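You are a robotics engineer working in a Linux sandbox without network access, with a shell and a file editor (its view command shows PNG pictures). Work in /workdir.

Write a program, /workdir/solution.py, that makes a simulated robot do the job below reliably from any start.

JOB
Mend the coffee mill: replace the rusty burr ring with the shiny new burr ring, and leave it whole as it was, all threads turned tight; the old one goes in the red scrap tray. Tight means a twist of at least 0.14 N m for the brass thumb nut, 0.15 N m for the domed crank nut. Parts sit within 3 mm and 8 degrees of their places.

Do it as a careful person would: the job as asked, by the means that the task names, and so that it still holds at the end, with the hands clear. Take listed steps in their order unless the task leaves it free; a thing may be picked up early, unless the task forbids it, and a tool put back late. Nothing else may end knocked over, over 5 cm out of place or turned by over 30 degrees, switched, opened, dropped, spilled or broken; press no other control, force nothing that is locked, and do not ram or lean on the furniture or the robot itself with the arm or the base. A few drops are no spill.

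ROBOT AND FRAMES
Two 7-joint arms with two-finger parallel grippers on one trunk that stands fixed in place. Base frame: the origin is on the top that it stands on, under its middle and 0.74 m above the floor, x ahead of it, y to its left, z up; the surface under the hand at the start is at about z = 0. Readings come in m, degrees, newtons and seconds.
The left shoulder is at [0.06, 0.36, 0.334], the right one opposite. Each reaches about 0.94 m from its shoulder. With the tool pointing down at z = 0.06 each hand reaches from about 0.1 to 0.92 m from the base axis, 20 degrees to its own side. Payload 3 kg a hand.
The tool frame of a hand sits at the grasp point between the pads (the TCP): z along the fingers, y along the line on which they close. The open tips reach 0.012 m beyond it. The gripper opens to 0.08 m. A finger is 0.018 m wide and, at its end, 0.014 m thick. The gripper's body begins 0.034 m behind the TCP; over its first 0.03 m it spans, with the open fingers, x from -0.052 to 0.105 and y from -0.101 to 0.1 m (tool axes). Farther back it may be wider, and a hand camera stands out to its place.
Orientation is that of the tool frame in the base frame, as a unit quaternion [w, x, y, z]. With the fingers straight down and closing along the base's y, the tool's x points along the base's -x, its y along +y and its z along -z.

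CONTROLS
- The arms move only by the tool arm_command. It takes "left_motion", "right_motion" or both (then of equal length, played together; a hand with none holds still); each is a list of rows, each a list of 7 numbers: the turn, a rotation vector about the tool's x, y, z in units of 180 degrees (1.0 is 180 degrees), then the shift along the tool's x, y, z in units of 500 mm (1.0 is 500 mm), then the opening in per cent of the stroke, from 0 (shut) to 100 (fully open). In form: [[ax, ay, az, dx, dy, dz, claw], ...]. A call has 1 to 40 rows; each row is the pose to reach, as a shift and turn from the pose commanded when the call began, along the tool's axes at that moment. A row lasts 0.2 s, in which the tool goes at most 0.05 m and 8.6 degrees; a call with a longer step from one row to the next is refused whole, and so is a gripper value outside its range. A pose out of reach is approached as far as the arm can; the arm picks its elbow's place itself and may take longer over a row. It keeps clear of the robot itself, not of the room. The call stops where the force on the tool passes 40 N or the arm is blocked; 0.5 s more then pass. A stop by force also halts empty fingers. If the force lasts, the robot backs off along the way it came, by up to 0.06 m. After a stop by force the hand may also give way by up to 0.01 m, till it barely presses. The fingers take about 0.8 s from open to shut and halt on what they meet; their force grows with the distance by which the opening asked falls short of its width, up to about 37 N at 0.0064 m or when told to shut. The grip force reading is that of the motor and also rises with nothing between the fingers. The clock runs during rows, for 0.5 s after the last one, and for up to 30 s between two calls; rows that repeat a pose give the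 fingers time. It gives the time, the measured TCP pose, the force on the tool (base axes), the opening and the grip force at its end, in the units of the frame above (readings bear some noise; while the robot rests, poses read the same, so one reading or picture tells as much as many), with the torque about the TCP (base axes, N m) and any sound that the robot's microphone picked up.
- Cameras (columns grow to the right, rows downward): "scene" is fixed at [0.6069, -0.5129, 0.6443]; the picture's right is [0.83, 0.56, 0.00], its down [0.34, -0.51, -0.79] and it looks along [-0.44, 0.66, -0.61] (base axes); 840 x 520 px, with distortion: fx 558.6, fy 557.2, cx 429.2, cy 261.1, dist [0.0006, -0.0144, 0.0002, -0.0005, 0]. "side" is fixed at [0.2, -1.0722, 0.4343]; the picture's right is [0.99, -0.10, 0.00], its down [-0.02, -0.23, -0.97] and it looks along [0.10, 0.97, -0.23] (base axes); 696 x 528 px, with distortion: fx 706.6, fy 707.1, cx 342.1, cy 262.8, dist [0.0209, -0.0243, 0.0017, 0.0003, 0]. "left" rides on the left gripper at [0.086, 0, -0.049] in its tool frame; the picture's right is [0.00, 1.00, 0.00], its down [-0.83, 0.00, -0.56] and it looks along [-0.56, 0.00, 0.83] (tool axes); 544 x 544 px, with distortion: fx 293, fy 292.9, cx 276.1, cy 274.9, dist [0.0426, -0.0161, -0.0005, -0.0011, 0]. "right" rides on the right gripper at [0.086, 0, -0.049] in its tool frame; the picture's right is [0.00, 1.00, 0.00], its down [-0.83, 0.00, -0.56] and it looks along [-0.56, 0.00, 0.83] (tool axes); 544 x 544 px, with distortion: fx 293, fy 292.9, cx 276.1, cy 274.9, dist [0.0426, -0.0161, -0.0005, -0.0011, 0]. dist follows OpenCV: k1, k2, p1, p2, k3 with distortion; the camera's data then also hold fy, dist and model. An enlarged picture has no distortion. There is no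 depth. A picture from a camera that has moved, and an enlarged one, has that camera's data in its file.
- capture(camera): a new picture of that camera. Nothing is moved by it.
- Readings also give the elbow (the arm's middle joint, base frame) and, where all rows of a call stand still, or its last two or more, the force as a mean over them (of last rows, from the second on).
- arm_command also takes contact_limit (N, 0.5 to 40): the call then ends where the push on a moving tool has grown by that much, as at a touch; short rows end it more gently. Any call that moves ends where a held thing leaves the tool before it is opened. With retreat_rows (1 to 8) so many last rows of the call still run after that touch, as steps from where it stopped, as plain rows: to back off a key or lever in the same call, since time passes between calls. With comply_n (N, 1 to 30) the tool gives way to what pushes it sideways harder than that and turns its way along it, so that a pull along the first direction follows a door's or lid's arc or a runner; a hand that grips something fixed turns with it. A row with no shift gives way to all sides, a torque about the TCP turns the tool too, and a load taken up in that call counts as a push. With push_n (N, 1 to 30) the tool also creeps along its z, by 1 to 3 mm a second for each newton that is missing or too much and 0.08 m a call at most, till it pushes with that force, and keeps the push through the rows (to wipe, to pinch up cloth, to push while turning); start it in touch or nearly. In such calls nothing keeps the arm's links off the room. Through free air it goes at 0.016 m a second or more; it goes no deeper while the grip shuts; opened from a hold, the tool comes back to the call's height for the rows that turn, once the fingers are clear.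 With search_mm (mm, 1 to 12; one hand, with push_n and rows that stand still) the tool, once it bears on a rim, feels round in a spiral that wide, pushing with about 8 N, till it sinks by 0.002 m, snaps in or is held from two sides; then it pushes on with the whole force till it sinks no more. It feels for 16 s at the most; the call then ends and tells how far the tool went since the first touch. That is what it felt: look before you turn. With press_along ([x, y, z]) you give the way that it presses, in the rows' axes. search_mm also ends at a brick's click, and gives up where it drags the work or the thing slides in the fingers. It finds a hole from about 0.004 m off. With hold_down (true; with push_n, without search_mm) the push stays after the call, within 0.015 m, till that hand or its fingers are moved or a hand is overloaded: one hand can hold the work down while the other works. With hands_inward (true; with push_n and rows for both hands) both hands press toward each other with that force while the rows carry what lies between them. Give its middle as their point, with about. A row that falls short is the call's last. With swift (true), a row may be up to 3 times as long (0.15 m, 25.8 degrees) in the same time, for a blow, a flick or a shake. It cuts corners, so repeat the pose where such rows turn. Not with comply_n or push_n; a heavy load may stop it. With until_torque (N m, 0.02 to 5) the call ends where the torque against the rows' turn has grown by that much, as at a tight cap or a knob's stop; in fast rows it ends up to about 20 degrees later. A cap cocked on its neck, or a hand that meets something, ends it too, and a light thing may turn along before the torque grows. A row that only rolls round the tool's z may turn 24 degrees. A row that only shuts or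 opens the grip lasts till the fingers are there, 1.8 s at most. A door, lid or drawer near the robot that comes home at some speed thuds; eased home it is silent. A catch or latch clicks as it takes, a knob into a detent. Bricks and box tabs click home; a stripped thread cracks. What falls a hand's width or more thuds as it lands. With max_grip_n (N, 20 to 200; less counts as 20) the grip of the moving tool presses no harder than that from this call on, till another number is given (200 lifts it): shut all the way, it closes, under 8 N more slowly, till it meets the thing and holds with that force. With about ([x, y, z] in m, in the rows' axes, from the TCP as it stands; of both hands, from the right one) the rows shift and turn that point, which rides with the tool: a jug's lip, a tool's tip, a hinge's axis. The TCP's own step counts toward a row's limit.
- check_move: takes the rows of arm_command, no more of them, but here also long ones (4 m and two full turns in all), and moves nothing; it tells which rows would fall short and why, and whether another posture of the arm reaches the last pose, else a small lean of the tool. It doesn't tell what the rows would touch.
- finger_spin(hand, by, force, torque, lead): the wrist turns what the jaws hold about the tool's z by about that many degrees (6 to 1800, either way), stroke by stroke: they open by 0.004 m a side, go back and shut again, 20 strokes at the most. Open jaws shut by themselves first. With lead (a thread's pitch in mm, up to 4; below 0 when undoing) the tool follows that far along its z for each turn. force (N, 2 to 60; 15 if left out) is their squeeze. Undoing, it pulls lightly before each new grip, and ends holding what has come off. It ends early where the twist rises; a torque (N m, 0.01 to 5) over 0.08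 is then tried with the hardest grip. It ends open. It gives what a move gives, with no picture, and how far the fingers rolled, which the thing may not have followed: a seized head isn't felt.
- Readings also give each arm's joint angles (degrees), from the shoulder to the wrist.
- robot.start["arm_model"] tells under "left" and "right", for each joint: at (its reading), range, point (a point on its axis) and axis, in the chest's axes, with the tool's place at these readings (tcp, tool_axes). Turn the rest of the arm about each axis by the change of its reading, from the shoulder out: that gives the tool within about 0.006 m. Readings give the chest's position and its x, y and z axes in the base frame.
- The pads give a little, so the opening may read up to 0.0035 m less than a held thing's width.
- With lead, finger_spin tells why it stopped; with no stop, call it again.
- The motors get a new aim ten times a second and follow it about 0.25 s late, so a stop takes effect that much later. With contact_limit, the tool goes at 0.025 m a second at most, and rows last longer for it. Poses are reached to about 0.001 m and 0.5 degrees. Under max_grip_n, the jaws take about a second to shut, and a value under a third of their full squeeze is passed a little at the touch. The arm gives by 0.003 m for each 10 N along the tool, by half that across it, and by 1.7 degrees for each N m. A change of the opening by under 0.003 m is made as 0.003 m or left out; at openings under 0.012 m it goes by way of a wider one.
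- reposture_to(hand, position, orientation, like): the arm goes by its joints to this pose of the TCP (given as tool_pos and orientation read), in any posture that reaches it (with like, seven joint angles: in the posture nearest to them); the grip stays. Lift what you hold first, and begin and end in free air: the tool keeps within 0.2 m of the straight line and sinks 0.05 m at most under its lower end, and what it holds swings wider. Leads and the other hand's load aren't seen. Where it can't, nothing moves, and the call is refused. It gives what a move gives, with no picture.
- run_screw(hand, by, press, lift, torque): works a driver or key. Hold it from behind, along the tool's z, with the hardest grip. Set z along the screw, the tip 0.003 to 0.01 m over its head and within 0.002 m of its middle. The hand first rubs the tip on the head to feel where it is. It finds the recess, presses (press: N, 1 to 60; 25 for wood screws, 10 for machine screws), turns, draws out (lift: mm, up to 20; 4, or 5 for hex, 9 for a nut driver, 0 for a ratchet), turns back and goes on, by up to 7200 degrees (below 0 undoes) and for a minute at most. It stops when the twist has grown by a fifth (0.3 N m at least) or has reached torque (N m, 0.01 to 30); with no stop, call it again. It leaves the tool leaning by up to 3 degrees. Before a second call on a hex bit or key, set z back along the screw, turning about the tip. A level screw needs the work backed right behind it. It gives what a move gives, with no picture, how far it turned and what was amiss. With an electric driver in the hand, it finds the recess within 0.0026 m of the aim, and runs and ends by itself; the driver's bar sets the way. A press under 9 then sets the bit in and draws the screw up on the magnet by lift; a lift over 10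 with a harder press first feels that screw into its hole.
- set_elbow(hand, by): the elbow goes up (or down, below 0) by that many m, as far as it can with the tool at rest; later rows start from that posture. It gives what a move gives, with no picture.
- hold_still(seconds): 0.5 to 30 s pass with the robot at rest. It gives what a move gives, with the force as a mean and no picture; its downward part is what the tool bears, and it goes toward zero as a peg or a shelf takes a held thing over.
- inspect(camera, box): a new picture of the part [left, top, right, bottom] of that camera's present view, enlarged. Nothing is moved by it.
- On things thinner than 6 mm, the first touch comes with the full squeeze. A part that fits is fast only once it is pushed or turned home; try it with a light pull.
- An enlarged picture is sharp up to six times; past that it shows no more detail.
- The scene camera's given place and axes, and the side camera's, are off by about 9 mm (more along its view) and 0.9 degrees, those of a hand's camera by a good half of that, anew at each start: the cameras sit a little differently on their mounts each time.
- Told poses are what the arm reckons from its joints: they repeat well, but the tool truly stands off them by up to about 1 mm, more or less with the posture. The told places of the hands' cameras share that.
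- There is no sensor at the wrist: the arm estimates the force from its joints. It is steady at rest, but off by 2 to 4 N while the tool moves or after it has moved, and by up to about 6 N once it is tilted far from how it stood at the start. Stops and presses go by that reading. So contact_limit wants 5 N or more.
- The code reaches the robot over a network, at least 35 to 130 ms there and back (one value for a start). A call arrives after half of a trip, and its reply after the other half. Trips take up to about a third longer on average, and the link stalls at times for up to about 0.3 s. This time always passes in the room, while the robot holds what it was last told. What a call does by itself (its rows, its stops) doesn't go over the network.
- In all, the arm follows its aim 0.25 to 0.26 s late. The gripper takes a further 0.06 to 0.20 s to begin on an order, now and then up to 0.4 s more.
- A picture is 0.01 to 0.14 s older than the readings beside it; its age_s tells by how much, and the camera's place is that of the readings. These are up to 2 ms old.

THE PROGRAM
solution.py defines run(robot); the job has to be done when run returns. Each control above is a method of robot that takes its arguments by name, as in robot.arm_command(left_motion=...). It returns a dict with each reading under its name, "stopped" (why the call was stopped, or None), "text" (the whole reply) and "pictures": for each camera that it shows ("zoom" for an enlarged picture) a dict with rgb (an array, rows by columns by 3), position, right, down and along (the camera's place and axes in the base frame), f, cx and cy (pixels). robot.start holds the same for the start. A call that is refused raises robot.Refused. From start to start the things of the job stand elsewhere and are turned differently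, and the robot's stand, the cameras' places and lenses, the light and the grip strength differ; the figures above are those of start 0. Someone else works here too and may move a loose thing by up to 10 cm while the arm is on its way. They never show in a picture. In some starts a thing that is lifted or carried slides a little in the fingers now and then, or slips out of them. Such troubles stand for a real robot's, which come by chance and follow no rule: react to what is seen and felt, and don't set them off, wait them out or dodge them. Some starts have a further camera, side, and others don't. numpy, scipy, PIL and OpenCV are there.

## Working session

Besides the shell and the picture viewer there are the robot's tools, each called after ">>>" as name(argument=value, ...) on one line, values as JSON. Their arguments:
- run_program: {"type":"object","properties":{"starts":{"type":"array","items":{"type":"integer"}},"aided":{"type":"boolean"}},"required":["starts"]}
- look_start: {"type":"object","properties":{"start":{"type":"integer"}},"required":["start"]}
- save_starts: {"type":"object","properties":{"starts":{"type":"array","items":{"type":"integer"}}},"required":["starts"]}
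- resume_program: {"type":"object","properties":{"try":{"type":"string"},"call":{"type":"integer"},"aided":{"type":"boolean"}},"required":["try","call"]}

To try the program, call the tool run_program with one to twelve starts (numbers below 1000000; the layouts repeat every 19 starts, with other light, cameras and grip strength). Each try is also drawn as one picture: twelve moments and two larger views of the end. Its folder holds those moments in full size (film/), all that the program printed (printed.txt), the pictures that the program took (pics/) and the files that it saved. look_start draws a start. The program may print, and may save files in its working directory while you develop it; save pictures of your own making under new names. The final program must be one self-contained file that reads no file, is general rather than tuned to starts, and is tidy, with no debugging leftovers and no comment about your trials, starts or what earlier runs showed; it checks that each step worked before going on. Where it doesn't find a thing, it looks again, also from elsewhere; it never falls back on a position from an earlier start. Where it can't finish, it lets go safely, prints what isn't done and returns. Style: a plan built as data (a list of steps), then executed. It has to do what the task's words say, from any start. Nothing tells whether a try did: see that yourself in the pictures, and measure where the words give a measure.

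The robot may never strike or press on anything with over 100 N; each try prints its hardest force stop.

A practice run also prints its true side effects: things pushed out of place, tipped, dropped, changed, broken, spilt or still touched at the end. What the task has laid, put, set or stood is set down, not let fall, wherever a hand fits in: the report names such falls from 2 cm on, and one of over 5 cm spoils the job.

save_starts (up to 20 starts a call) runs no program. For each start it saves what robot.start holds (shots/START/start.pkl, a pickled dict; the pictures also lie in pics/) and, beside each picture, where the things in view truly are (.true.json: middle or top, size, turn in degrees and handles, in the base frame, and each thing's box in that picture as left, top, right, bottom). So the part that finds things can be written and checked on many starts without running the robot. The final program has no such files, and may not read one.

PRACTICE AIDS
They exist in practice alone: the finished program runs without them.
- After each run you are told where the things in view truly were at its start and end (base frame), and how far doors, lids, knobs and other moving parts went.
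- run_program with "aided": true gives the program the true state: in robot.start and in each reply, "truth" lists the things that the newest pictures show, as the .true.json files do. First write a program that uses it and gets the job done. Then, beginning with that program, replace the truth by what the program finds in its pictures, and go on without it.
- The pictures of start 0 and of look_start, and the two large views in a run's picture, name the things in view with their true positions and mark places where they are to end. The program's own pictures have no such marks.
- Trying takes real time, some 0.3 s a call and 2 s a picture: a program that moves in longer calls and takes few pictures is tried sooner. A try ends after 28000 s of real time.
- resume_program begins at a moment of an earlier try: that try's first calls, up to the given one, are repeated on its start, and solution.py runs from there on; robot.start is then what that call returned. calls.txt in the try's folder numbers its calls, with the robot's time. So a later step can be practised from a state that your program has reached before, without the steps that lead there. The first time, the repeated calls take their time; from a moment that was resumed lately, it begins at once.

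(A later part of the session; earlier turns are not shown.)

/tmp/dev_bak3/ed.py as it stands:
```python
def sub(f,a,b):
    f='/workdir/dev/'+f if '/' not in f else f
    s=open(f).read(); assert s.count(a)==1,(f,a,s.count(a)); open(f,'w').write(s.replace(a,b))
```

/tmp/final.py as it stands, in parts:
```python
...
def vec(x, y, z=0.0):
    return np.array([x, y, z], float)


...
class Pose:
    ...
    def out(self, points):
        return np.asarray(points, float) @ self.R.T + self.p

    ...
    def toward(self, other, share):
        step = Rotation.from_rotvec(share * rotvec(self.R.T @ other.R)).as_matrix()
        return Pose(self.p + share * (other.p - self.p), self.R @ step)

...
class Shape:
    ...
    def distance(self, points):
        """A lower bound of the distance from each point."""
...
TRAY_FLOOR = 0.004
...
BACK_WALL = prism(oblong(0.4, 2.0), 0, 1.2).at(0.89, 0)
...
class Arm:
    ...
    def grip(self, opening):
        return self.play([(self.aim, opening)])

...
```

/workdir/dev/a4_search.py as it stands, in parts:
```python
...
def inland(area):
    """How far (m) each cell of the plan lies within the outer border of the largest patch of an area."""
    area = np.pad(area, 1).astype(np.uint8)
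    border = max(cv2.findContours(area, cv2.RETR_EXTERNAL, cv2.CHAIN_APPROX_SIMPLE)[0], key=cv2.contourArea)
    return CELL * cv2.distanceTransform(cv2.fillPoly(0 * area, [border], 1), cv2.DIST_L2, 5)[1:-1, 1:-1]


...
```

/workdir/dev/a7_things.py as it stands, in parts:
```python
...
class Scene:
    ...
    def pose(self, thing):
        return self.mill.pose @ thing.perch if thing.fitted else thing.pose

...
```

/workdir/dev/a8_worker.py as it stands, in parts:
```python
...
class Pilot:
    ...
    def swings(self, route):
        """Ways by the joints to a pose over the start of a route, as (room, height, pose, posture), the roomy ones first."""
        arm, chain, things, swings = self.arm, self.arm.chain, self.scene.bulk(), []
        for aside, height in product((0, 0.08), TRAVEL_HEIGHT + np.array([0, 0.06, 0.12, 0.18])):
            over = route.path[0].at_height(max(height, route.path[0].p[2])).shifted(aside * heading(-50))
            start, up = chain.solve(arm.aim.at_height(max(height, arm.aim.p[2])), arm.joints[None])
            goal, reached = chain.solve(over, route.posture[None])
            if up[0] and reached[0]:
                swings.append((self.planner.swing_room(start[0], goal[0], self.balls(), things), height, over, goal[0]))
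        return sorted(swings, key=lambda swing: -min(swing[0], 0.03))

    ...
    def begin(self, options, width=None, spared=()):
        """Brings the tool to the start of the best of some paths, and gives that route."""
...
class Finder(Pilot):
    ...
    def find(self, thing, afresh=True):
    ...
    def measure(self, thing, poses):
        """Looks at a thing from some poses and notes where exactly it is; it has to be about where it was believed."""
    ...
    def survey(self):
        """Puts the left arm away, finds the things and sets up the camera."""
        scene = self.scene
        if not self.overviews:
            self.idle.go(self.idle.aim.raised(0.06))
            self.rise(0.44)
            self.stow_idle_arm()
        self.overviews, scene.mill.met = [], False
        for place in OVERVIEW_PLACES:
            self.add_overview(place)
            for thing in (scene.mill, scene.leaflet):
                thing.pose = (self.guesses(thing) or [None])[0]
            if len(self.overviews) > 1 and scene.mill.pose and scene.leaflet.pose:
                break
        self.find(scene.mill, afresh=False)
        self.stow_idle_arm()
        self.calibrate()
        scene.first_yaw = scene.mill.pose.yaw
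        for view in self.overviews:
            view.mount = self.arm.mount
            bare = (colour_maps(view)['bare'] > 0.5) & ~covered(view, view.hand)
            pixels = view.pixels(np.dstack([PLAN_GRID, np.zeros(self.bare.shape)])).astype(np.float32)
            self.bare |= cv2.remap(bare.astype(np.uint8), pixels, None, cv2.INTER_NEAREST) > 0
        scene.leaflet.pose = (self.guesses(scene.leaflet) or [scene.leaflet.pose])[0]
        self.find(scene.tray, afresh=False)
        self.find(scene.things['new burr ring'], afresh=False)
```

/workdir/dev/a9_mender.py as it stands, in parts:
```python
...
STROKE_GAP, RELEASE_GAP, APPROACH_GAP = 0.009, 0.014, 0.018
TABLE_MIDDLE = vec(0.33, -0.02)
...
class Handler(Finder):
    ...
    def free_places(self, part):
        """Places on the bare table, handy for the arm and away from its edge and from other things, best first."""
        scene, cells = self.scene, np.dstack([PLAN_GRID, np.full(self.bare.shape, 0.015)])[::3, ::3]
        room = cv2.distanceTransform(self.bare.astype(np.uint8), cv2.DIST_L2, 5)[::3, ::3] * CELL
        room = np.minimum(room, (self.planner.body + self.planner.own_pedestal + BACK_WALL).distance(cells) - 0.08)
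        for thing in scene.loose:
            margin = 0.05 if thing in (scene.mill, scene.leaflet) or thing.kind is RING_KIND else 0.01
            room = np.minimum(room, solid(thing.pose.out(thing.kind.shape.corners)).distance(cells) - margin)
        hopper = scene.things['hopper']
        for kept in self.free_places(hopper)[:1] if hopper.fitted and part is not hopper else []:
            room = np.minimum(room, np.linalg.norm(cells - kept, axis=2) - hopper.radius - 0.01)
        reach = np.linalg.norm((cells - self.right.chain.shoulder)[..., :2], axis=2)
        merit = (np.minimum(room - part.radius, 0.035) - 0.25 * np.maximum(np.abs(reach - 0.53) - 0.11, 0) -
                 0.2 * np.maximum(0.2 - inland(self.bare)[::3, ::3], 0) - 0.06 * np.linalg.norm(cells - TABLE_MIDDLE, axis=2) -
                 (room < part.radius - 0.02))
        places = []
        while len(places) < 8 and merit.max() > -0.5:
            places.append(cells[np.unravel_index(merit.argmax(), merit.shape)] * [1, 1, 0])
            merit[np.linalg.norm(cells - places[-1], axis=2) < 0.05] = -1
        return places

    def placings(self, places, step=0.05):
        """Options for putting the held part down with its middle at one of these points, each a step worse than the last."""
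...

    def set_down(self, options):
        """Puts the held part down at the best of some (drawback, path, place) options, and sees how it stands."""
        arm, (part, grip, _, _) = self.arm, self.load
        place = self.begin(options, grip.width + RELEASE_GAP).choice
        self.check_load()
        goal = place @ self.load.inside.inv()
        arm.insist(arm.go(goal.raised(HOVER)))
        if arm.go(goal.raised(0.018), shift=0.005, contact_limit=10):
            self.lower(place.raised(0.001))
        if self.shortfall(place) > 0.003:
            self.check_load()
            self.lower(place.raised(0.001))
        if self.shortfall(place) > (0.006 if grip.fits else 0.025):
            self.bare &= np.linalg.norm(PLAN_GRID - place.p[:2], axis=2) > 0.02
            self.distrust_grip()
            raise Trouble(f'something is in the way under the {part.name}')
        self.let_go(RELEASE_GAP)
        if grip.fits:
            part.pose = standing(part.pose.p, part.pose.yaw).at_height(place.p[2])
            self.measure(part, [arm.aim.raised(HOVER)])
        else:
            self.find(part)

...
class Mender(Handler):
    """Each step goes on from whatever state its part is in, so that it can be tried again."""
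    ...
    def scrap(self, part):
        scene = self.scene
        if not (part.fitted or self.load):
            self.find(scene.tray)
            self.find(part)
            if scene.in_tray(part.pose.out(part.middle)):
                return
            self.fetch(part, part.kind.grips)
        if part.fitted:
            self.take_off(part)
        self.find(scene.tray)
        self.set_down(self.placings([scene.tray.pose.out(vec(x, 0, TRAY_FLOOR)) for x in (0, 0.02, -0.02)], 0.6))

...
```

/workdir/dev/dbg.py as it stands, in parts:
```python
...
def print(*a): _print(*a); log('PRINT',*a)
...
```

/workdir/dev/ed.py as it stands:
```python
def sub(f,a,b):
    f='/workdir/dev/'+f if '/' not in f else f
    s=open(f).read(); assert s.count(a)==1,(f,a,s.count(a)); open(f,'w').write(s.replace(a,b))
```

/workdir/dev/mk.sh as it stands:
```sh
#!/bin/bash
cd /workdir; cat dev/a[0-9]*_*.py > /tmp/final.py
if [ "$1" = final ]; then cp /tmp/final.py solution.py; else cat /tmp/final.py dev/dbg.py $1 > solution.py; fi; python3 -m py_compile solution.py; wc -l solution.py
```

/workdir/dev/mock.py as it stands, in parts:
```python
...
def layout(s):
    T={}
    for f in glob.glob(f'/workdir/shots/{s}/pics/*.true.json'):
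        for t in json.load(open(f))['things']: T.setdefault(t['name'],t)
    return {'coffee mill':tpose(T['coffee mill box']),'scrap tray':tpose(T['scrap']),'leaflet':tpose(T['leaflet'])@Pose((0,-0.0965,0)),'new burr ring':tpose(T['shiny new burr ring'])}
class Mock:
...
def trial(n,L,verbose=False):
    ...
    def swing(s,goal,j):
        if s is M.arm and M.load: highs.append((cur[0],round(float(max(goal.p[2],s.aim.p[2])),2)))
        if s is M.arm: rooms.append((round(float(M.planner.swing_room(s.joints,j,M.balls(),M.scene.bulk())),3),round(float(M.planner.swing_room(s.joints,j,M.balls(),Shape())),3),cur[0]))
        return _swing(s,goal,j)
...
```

```bash
cd /workdir; cat > /tmp/e3.py <<'EOF'
exec(open('/workdir/dev/ed.py').read())
sub('a9_mender.py','''        room = np.minimum(room, (self.planner.body + self.planner.own_pedestal + BACK_WALL).distance(cells) - 0.08)
''','''        off_robot = (self.planner.body + self.planner.own_pedestal + BACK_WALL).distance(cells)
        room, off_edge = np.minimum(room, off_robot - 0.08), np.minimum(inland(self.bare)[::3, ::3], off_robot)
''')
sub('a9_mender.py','''                 0.2 * np.maximum(0.2 - inland(self.bare)[::3, ::3], 0) - 0.06 * np.linalg.norm(cells - TABLE_MIDDLE, axis=2) -
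                 (room < part.radius - 0.02))''','''                 0.2 * np.maximum(0.2 - off_edge, 0) - 0.06 * np.linalg.norm(cells - TABLE_MIDDLE, axis=2) - (room < part.radius - 0.02))''')
sub('a9_mender.py','''    def set_down(self, options):
        """Puts the held part down at the best of some (drawback, path, place) options, and sees how it stands."""
        arm, (part, grip, _, _) = self.arm, self.load
        place = self.begin(options, grip.width + RELEASE_GAP).choice
''','''    def set_down(self, options, tray=None):
        """Puts the held part down at the best of some (drawback, path, place) options, and sees how it stands."""
        arm, (part, grip, _, _) = self.arm, self.load
        _, path, _, place = self.begin(options, grip.width + RELEASE_GAP)
        if tray:
            self.measure(tray, [path[0].toward(path[1], 0.4)])
''')
sub('a9_mender.py','''        scene = self.scene
        if not (part.fitted or self.load):
            self.find(scene.tray)
            self.find(part)
''','''        scene = self.scene
        if not (self.load and scene.tray.known):
            self.find(scene.tray)
        if not (part.fitted or self.load):
            self.find(part)
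''')
sub('a9_mender.py','''        self.find(scene.tray)
        self.set_down(self.placings([scene.tray.pose.out(vec(x, 0, TRAY_FLOOR)) for x in (0, 0.02, -0.02)], 0.6))''','''        self.set_down(self.placings([scene.tray.pose.out(vec(x, 0, TRAY_FLOOR)) for x in (0, 0.02, -0.02)], 0.6), scene.tray)''')
sub('a8_worker.py',"return sorted(swings, key=lambda swing: -min(swing[0], 0.03))","return sorted(swings, key=lambda swing: -min(swing[0], 0.022 if self.load else 0.03))")
EOF
python3 /tmp/e3.py && bash dev/mk.sh
cat > /tmp/t3.py <<'EOF'
import sys
sys.argv=['x']; __name__='m'
exec(open('/workdir/dev/mock.py').read())
_sw=Mender.swings
def sw(s,route):
    r=_sw(s,route)
    if s.load and r[0][1]>0.27:
        print('   ',s.load.part.name,np.degrees(s.arm.joints).round(),np.degrees(r[0][3]).round(),[(round(float(x[0]),3),round(x[1],2)) for x in r])
    return r
Mender.swings=sw
import os
for n in map(int,os.environ['N'].split(',')): trial(n,layout(n))
EOF
(N=3,8,10,11 python3 /tmp/t3.py > /tmp/o1 & N=12,15,17,18 python3 /tmp/t3.py > /tmp/o2; wait); cat /tmp/o1 /tmp/o2 | sed 's/np.float64//g' | cut -c1-260
```

```text
2004 solution.py
    hopper [ 69.   8.  -1. 119.   0.  53.  87.] [  2. -23.   1. 135.  -2.  73. -26.] [(0.067, (0.38)), (0.099, (0.44)), (0.063, (0.38)), (0.069, (0.44)), (0.01, (0.32)), (0.004, (0.32)), (-0.015, (0.26)), (-0.02, (0.26))]
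    hopper [   6.  -18.   -4.  149.   -2.   48. -102.] [ 68.   2.   0. 109.  -0.  69. -48.] [(0.067, (0.38)), (0.099, (0.44)), (0.064, (0.38)), (0.106, (0.44)), (0.008, (0.32)), (0.005, (0.32)), (-0.015, (0.26)), (-0.019, (0.26))]
    domed nut [ 71.  -1.  14. 132.   0.  50.  25.] [  71.    2.   -4.  109.    0.   69. -115.] [(0.044, (0.38)), (0.062, (0.44)), (0.044, (0.38)), (0.058, (0.44)), (0.021, (0.32)), (0.021, (0.32)), (0.021, (0.26)), (0.021, (0.26))]
3 sim 970s cpu 13s pics 108 swings 36 left 0 [(0.97, 'r fit new burr ring'), (1.02, 'r scrap rusty burr ring'), (1.5, 'r fit crank')] (0.024, 0.024, 'find None') [(0, 1.85), (0, 1.85), (0, 1.85), (0, 1.85)] 
     HIGH [('take hopper', 0.38), ('fit hopper', 0.38), ('screw domed nut', 0.38)] 
     PARK [[0.1, 0.15], [0.3, -0.09], [0.16, 0.05], [0.33, -0.06], [0.47, -0.34]]
    new burr ring [-29.  -1.   4. 134.  42.  75.  44.] [ 66.  15.  -5.  91.  -7. 118. -12.] [(0.018, (0.38)), (0.018, (0.44)), (0.018, (0.32)), (0.017, (0.26)), (0.006, (0.38)), (0.005, (0.32)), (0.005, (0.44)), (0.005, (0.26))]
8 sim 1007s cpu 17s pics 114 swings 39 left 0 [(1.06, 'r fit new burr ring'), (1.21, 'r scrap rusty burr ring'), (1.79, 'r fit new burr ring')] (0.018, 0.018, 'fit new burr ring') [(0, 1.98), (0, 1.98), (0, 1.98), (0, 1.98)] 
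     HIGH [('fit new burr ring', 0.38)] 
     PARK [[0.39, -0.06], [0.33, 0.32], [0.39, 0.0], [0.41, -0.2], [0.47, -0.33]]
10 sim 1018s cpu 20s pics 115 swings 40 left 0 [(1.11, 'r scrap rusty burr ring'), (1.37, 'r screw second thumb nut'), (1.56, 'r screw second thumb nut')] (0.03, 0.03, 'find None') [(0, 0.18), (-90, 1.69), (-60, 0.51), (-30, 0.72), (30, 0.51), (60, 1.82), (90,
     HIGH [] 
     PARK [[0.34, 0.17], [0.45, -0.36], [0.41, -0.06], [0.28, 0.05], [0.33, -0.13]]
    hopper [ 81.  39. -11.  73.   8.  69.  53.] [ 31. -22.  -0. 133.  -1.  73. -14.] [(0.027, (0.38)), (0.045, (0.44)), (0.027, (0.38)), (0.046, (0.44)), (0.02, (0.26)), (0.02, (0.26)), (0.02, (0.32)), (0.02, (0.32))]
    domed nut [ 68. -15. -16. 146.  -5.  49. -34.] [  72.   38.    2.   56.   -1.   86. -180.] [(0.03, (0.38)), (0.044, (0.44)), (0.062, (0.26)), (0.081, (0.32)), (0.081, (0.38)), (0.083, (0.44)), (0.019, (0.26)), (0.019, (0.32))]
11 sim 983s cpu 16s pics 109 swings 36 left 0 [(0.55, 'r screw second thumb nut'), (0.82, 'r fit new burr ring'), (0.99, 'r scrap rusty burr ring')] (-0.001, -0.001, 'find None') [(0, 1.27), (0, 1.27), (0, 1.27), (0, 1.27)] 
     HIGH [('take hopper', 0.38), ('screw domed nut', 0.38)] 
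     PARK [[0.33, -0.02], [0.5, -0.34], [0.3, 0.05], [0.26, 0.11], [0.42, -0.15]]
    crank [  75.    6.    2.  123.   -0.   52. -170.] [ 63.  39.  -1.  45.   1. 101.   3.] [(0.062, (0.44)), (0.026, (0.26)), (0.026, (0.32)), (0.026, (0.38)), (0.067, (0.44)), (0.019, (0.38)), (0.019, (0.32)), (0.019, (0.26))]
    hopper [  78.    6.    0.  123.   -0.   52. -125.] [ -7. -18.  -1. 139.  -4.  63. -36.] [(0.023, (0.32)), (0.023, (0.38)), (0.063, (0.44)), (0.023, (0.38)), (0.024, (0.44)), (0.012, (0.26)), (0.001, (0.32)), (-0.021, (0.26))]
    hopper [ -3. -15.  -6. 146.  -2.  48.  37.] [  78.    2.   -0.  118.    0.   60. -110.] [(0.033, (0.32)), (0.033, (0.38)), (0.06, (0.44)), (0.04, (0.32)), (0.068, (0.38)), (0.076, (0.44)), (0.012, (0.26)), (0.004, (0.26))]
12 sim 1036s cpu 22s pics 115 swings 40 left 0 [(0.74, 'r scrap rusty burr ring'), (1.27, 'r fit new burr ring'), (1.48, 'r screw second thumb nut')] (0.023, 0.023, 'take hopper') [(0, -0.63), (-90, 1.87), (-60, 0.52), (-30, 0.51), (30, -0.46), (60, 0.52), (90
     HIGH [('take crank', 0.44), ('take hopper', 0.32), ('fit hopper', 0.32)] 
     PARK [[0.3, 0.06], [0.38, 0.27], [0.22, 0.0], [0.34, -0.16], [0.48, -0.43]]
    hopper [ 83.   6.  -3. 123.   0.  52.  31.] [ -6. -23.   0. 126.  -2.  82. -20.] [(0.062, (0.44)), (0.061, (0.44)), (0.02, (0.38)), (0.02, (0.38)), (0.017, (0.26)), (0.017, (0.32)), (0.017, (0.32)), (0.005, (0.26))]
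15 sim 1031s cpu 23s pics 115 swings 40 left 0 [(1.23, 'r scrap rusty burr ring'), (1.42, 'r fit new burr ring'), (1.43, 'r screw domed nut')] (0.03, 0.03, 'take crank') [(0, -0.69), (-90, -1.5), (-60, 1.88), (-30, -1.44), (30, -9.0), (60, -1.61), (90, -1.5), 
     HIGH [('take hopper', 0.44)] 
     PARK [[0.4, -0.09], [0.4, -0.18], [0.33, -0.02], [0.3, 0.05], [0.47, -0.4]]
    first thumb nut [  94.   -5.  -11.  136.   -1.   49. -112.] [ 76.  16. -15. 100.   4.  65. -29.] [(0.03, (0.32)), (0.047, (0.38)), (0.062, (0.44)), (0.03, (0.32)), (0.051, (0.38)), (0.061, (0.44)), (0.022, (0.26)), (0.022, (0.26))]
17 sim 1009s cpu 23s pics 115 swings 39 left 0 [(1.04, 'r fit new burr ring'), (1.11, 'r scrap rusty burr ring'), (1.56, 'r take second thumb nut')] (0.018, 0.018, 'find None') [(0, 1.94), (0, 1.94), (0, 1.94), (0, 1.94)] 
     HIGH [('screw first thumb nut', 0.32)] 
     PARK [[0.39, -0.08], [0.2, 0.04], [0.12, 0.12], [0.33, -0.13], [0.45, -0.21]]
18 sim 1006s cpu 18s pics 115 swings 39 left 0 [(1.13, 'r scrap rusty burr ring'), (1.22, 'r fit new burr ring'), (1.63, 'r fit new burr ring')] (0.026, 0.026, 'fit new burr ring') [(0, 1.97), (0, 1.97), (0, 1.97), (0, 1.97)] 
     HIGH [] 
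     PARK [[0.35, -0.03], [0.37, 0.21], [0.39, 0.03], [0.39, -0.09], [0.47, -0.4]]
```

```bash
cd /workdir; python3 - <<'EOF'
exec(open('/workdir/dev/ed.py').read())
sub('a8_worker.py',"return sorted(swings, key=lambda swing: -min(swing[0], 0.022 if self.load else 0.03))","return sorted(swings, key=lambda swing: 0.05 * swing[1] - min(swing[0], 0.027))")
sub('a8_worker.py',"as (room, height, pose, posture), the roomy ones first.","as (room, height, pose, posture), the roomy and low ones first.")
EOF
bash dev/mk.sh; python3 dev/mock.py 12 | cut -c1-200
```

```text
2004 solution.py
12 sim 1021s cpu 28s pics 115 swings 40 left 0 [(0.74, 'r scrap rusty burr ring'), (1.27, 'r fit new burr ring'), (1.48, 'r screw second thumb nut')] (0.023, 0.023, 'take hopper') [(0, -0.63), (-90, 1
     HIGH [('take hopper', 0.32), ('fit hopper', 0.32)] 
     PARK [[0.3, 0.06], [0.38, 0.27], [0.22, 0.0], [0.34, -0.16], [0.48, -0.43]]
```

>>> run_program(starts=[60,68,69,71], aided=true)

```text
start 60: the program ran to its end; ended at 1707 s after 828 calls; force stops 0; side effects: none; picture: runs/047_start60/film.png
truly, at the start (base frame, m): coffee mill box middle [0.275, 0.17, 0.087], turned -64.0 degrees; grounds drawer middle [0.26, 0.163, 0.031], turned -64.0 degrees; shiny new burr ring middle [0.262, -0.001, 0.011], turned 11.0 degrees; copper hopper middle [0.275, 0.17, 0.118], turned -19.0 degrees; mill crank middle [0.292, 0.134, 0.166], turned -64.0 degrees; brass thumb nut middle [0.339, 0.148, 0.103], turned -64.0 degrees; brass thumb nut middle [0.211, 0.193, 0.103], turned -64.0 degrees; domed crank nut middle [0.275, 0.17, 0.171], turned -64.0 degrees; scrap top [0.176, -0.197, 0.004], turned -63.0 degrees; leaflet middle [0.49, 0.045, 0.133], turned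 -92.0 degrees
truly, at the end (base frame, m): coffee mill box middle [0.281, 0.169, 0.087], turned -64.0 degrees; grounds drawer middle [0.267, 0.162, 0.031], turned -63.0 degrees; shiny new burr ring middle [0.281, 0.169, 0.093], turned 118.0 degrees; copper hopper middle [0.281, 0.169, 0.118], turned -19.0 degrees; mill crank middle [0.299, 0.133, 0.165], turned -63.0 degrees; brass thumb nut middle [0.345, 0.147, 0.103], turned -119.0 degrees; brass thumb nut middle [0.217, 0.191, 0.103], turned 123.0 degrees; domed crank nut middle [0.281, 0.169, 0.17], turned -81.0 degrees; rusty burr ring middle [0.176, -0.195, 0.015], turned 59.0 degrees; scrap top [0.176, -0.197, 0.004], turned -63.0 degrees
screw on the first thumb nut: the first thumb nut does not go home
screw on the first thumb nut: the first thumb nut is not right down
screw on the first thumb nut: the first thumb nut is not on its seat
The mill is mended.

start 68: the program ran to its end; ended at 1261 s after 609 calls; force stops 0; side effects: none; picture: runs/047_start68/film.png
truly, at the start (base frame, m): coffee mill box middle [0.271, 0.345, 0.087], turned -133.0 degrees; grounds drawer middle [0.26, 0.356, 0.031], turned -133.0 degrees; shiny new burr ring middle [0.381, 0.139, 0.011], turned 0.0 degrees; copper hopper middle [0.271, 0.345, 0.118], turned -88.0 degrees; mill crank middle [0.244, 0.316, 0.166], turned -133.0 degrees; brass thumb nut middle [0.274, 0.277, 0.103], turned -133.0 degrees; brass thumb nut middle [0.269, 0.413, 0.103], turned -133.0 degrees; domed crank nut middle [0.271, 0.345, 0.171], turned -133.0 degrees; rusty burr ring middle [0.271, 0.345, 0.093], turned -133.0 degrees; scrap top [0.168, 0.023, 0.004], turned -121.0 degrees; leaflet middle [0.562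, 0.236, 0.133], turned -94.0 degrees
truly, at the end (base frame, m): coffee mill box middle [0.27, 0.344, 0.087], turned -130.0 degrees; grounds drawer middle [0.259, 0.354, 0.031], turned -130.0 degrees; shiny new burr ring middle [0.27, 0.345, 0.093], turned -130.0 degrees; copper hopper middle [0.27, 0.344, 0.118], turned -85.0 degrees; mill crank middle [0.245, 0.313, 0.165], turned -130.0 degrees; brass thumb nut middle [0.276, 0.276, 0.103], turned 158.0 degrees; brass thumb nut middle [0.265, 0.412, 0.103], turned 154.0 degrees; domed crank nut middle [0.27, 0.344, 0.17], turned 146.0 degrees; rusty burr ring middle [0.167, 0.02, 0.015], turned -121.0 degrees; scrap top [0.168, 0.023, 0.004], turned -121.0 degrees
The mill is mended.

start 69: the program ran to its end; ended at 1311 s after 664 calls; force stops 0; side effects: none; picture: runs/047_start69/film.png
truly, at the start (base frame, m): coffee mill box middle [0.178, 0.181, 0.087], turned -112.0 degrees; grounds drawer middle [0.163, 0.187, 0.031], turned -112.0 degrees; shiny new burr ring middle [0.316, -0.047, 0.011], turned -126.0 degrees; copper hopper middle [0.178, 0.181, 0.118], turned -67.0 degrees; mill crank middle [0.162, 0.143, 0.166], turned -112.0 degrees; brass thumb nut middle [0.204, 0.118, 0.103], turned -112.0 degrees; brass thumb nut middle [0.151, 0.243, 0.103], turned -112.0 degrees; domed crank nut middle [0.178, 0.181, 0.171], turned -112.0 degrees; rusty burr ring middle [0.178, 0.181, 0.093], turned -112.0 degrees; scrap top [0.062, -0.169, 0.004], turned 40.0 degrees; leaflet middle [0.517, -0.033, 0.133], turned -79.0 degrees
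truly, at the end (base frame, m): coffee mill box middle [0.173, 0.18, 0.087], turned -119.0 degrees; grounds drawer middle [0.157, 0.188, 0.031], turned -119.0 degrees; shiny new burr ring middle [0.172, 0.18, 0.093], turned -120.0 degrees; copper hopper middle [0.173, 0.181, 0.118], turned -74.0 degrees; mill crank middle [0.153, 0.145, 0.165], turned -119.0 degrees; brass thumb nut middle [0.191, 0.115, 0.103], turned -12.0 degrees; brass thumb nut middle [0.154, 0.246, 0.103], turned 0.0 degrees; domed crank nut middle [0.173, 0.18, 0.17], turned 153.0 degrees; rusty burr ring middle [0.062, -0.169, 0.015], turned -120.0 degrees; scrap top [0.062, -0.169, 0.004], turned 40.0 degrees
The mill is mended.

start 71: the program ran to its end; ended at 1688 s after 860 calls; force stops 1, the hardest at 40 N; side effects: none; picture: runs/047_start71/film.png
truly, at the start (base frame, m): coffee mill box middle [0.171, 0.028, 0.087], turned -64.0 degrees; grounds drawer middle [0.157, 0.021, 0.031], turned -64.0 degrees; shiny new burr ring middle [0.031, -0.101, 0.011], turned -47.0 degrees; copper hopper middle [0.171, 0.028, 0.118], turned -19.0 degrees; mill crank middle [0.189, -0.009, 0.166], turned -64.0 degrees; brass thumb nut middle [0.235, 0.006, 0.103], turned -64.0 degrees; brass thumb nut middle [0.106, 0.05, 0.103], turned -64.0 degrees; domed crank nut middle [0.171, 0.028, 0.171], turned -64.0 degrees; rusty burr ring middle [0.171, 0.028, 0.093], turned -64.0 degrees; scrap top [0.394, 0.112, 0.004], turned 4.0 degrees; leaflet middle [0.62, 0.058, 0.133], turned -85.0 degrees; red scrap tray middle [0.394, 0.112, 0.011], turned 4.0 degrees
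truly, at the end (base frame, m): coffee mill box middle [0.156, 0.017, 0.087], turned -69.0 degrees; grounds drawer middle [0.14, 0.01, 0.031], turned -69.0 degrees; shiny new burr ring middle [0.156, 0.016, 0.093], turned -70.0 degrees; copper hopper middle [0.156, 0.017, 0.118], turned -25.0 degrees; mill crank middle [0.17, -0.021, 0.166], turned -70.0 degrees; brass thumb nut middle [0.218, -0.011, 0.103], turned 36.0 degrees; brass thumb nut middle [0.094, 0.045, 0.103], turned 180.0 degrees; domed crank nut middle [0.156, 0.017, 0.17], turned -158.0 degrees; rusty burr ring middle [0.394, 0.109, 0.015], turned 90.0 degrees; scrap top [0.394, 0.112, 0.004], turned 4.0 degrees; leaflet middle [0.62, 0.058, 0.133], turned -85.0 degrees
screw on the second thumb nut: the fingers lost the second thumb nut
screw on the second thumb nut: the right arm was stopped: stopped in row 7 (right hand): the force on the tool passed its limit at 40 N (the readings are from after the stop); the commanded pose is now the measured one
fit the crank: the crank is not where it was
fit the crank: the right arm was stopped: stopped in row 5 (right hand): the held thing left the tool; the commanded pose is now the measured one
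The mill is mended.
```

```bash
cd /workdir; grep -n "STEP\|PRINT" runs/047_start60/log.txt | sed -n 9,22p;  grep -n "STEP\|PRINT" runs/047_start71/log.txt | sed -n 9,26p
```

```text
432:STEP refit hopper call 289 t576.1
488:STEP refit first thumb nut call 327 t638.6
579:PRINT screw on the first thumb nut: the first thumb nut does not go home
614:STEP refit first thumb nut call 404 t736.8
706:PRINT screw on the first thumb nut: the first thumb nut is not right down
710:STEP refit first thumb nut call 467 t910.6
805:PRINT screw on the first thumb nut: the first thumb nut is not on its seat
809:STEP refit first thumb nut call 540 t1123.0
863:STEP refit second thumb nut call 585 t1216.8
953:STEP turn_back  call 646 t1371.8
954:STEP refit crank call 646 t1371.8
1002:STEP refit domed nut call 681 t1413.8
1088:STEP square_up crank call 738 t1559.8
1110:STEP refit domed nut call 758 t1586.7
480:STEP refit hopper call 317 t666.9
530:STEP refit first thumb nut call 353 t726.2
615:STEP refit second thumb nut call 413 t887.8
706:PRINT screw on the second thumb nut: the fingers lost the second thumb nut
720:STEP refit second thumb nut call 478 t1097.0
766:PRINT screw on the second thumb nut: the right arm was stopped: stopped in row 7 (right hand): the force on the tool passed its limit at 40 N (the readings are from after the stop); the commanded pose is now the measured one
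772:STEP refit second thumb nut call 516 t1145.9
817:STEP turn_back  call 553 t1217.9
842:STEP refit crank call 575 t1248.0
857:PRINT fit the crank: the crank is not where it was
879:STEP refit crank call 601 t1278.7
903:PRINT fit the crank: the right arm was stopped: stopped in row 5 (right hand): the held thing left the tool; the commanded pose is now the measured one
909:STEP refit crank call 620 t1300.7
1035:STEP refit domed nut call 720 t1431.0
1116:STEP square_up crank call 777 t1568.8
1138:STEP refit domed nut call 797 t1595.1
1175:STEP square_up crank call 828 t1651.1
1197:STEP scrap rusty burr ring call 848 t1675.8
```

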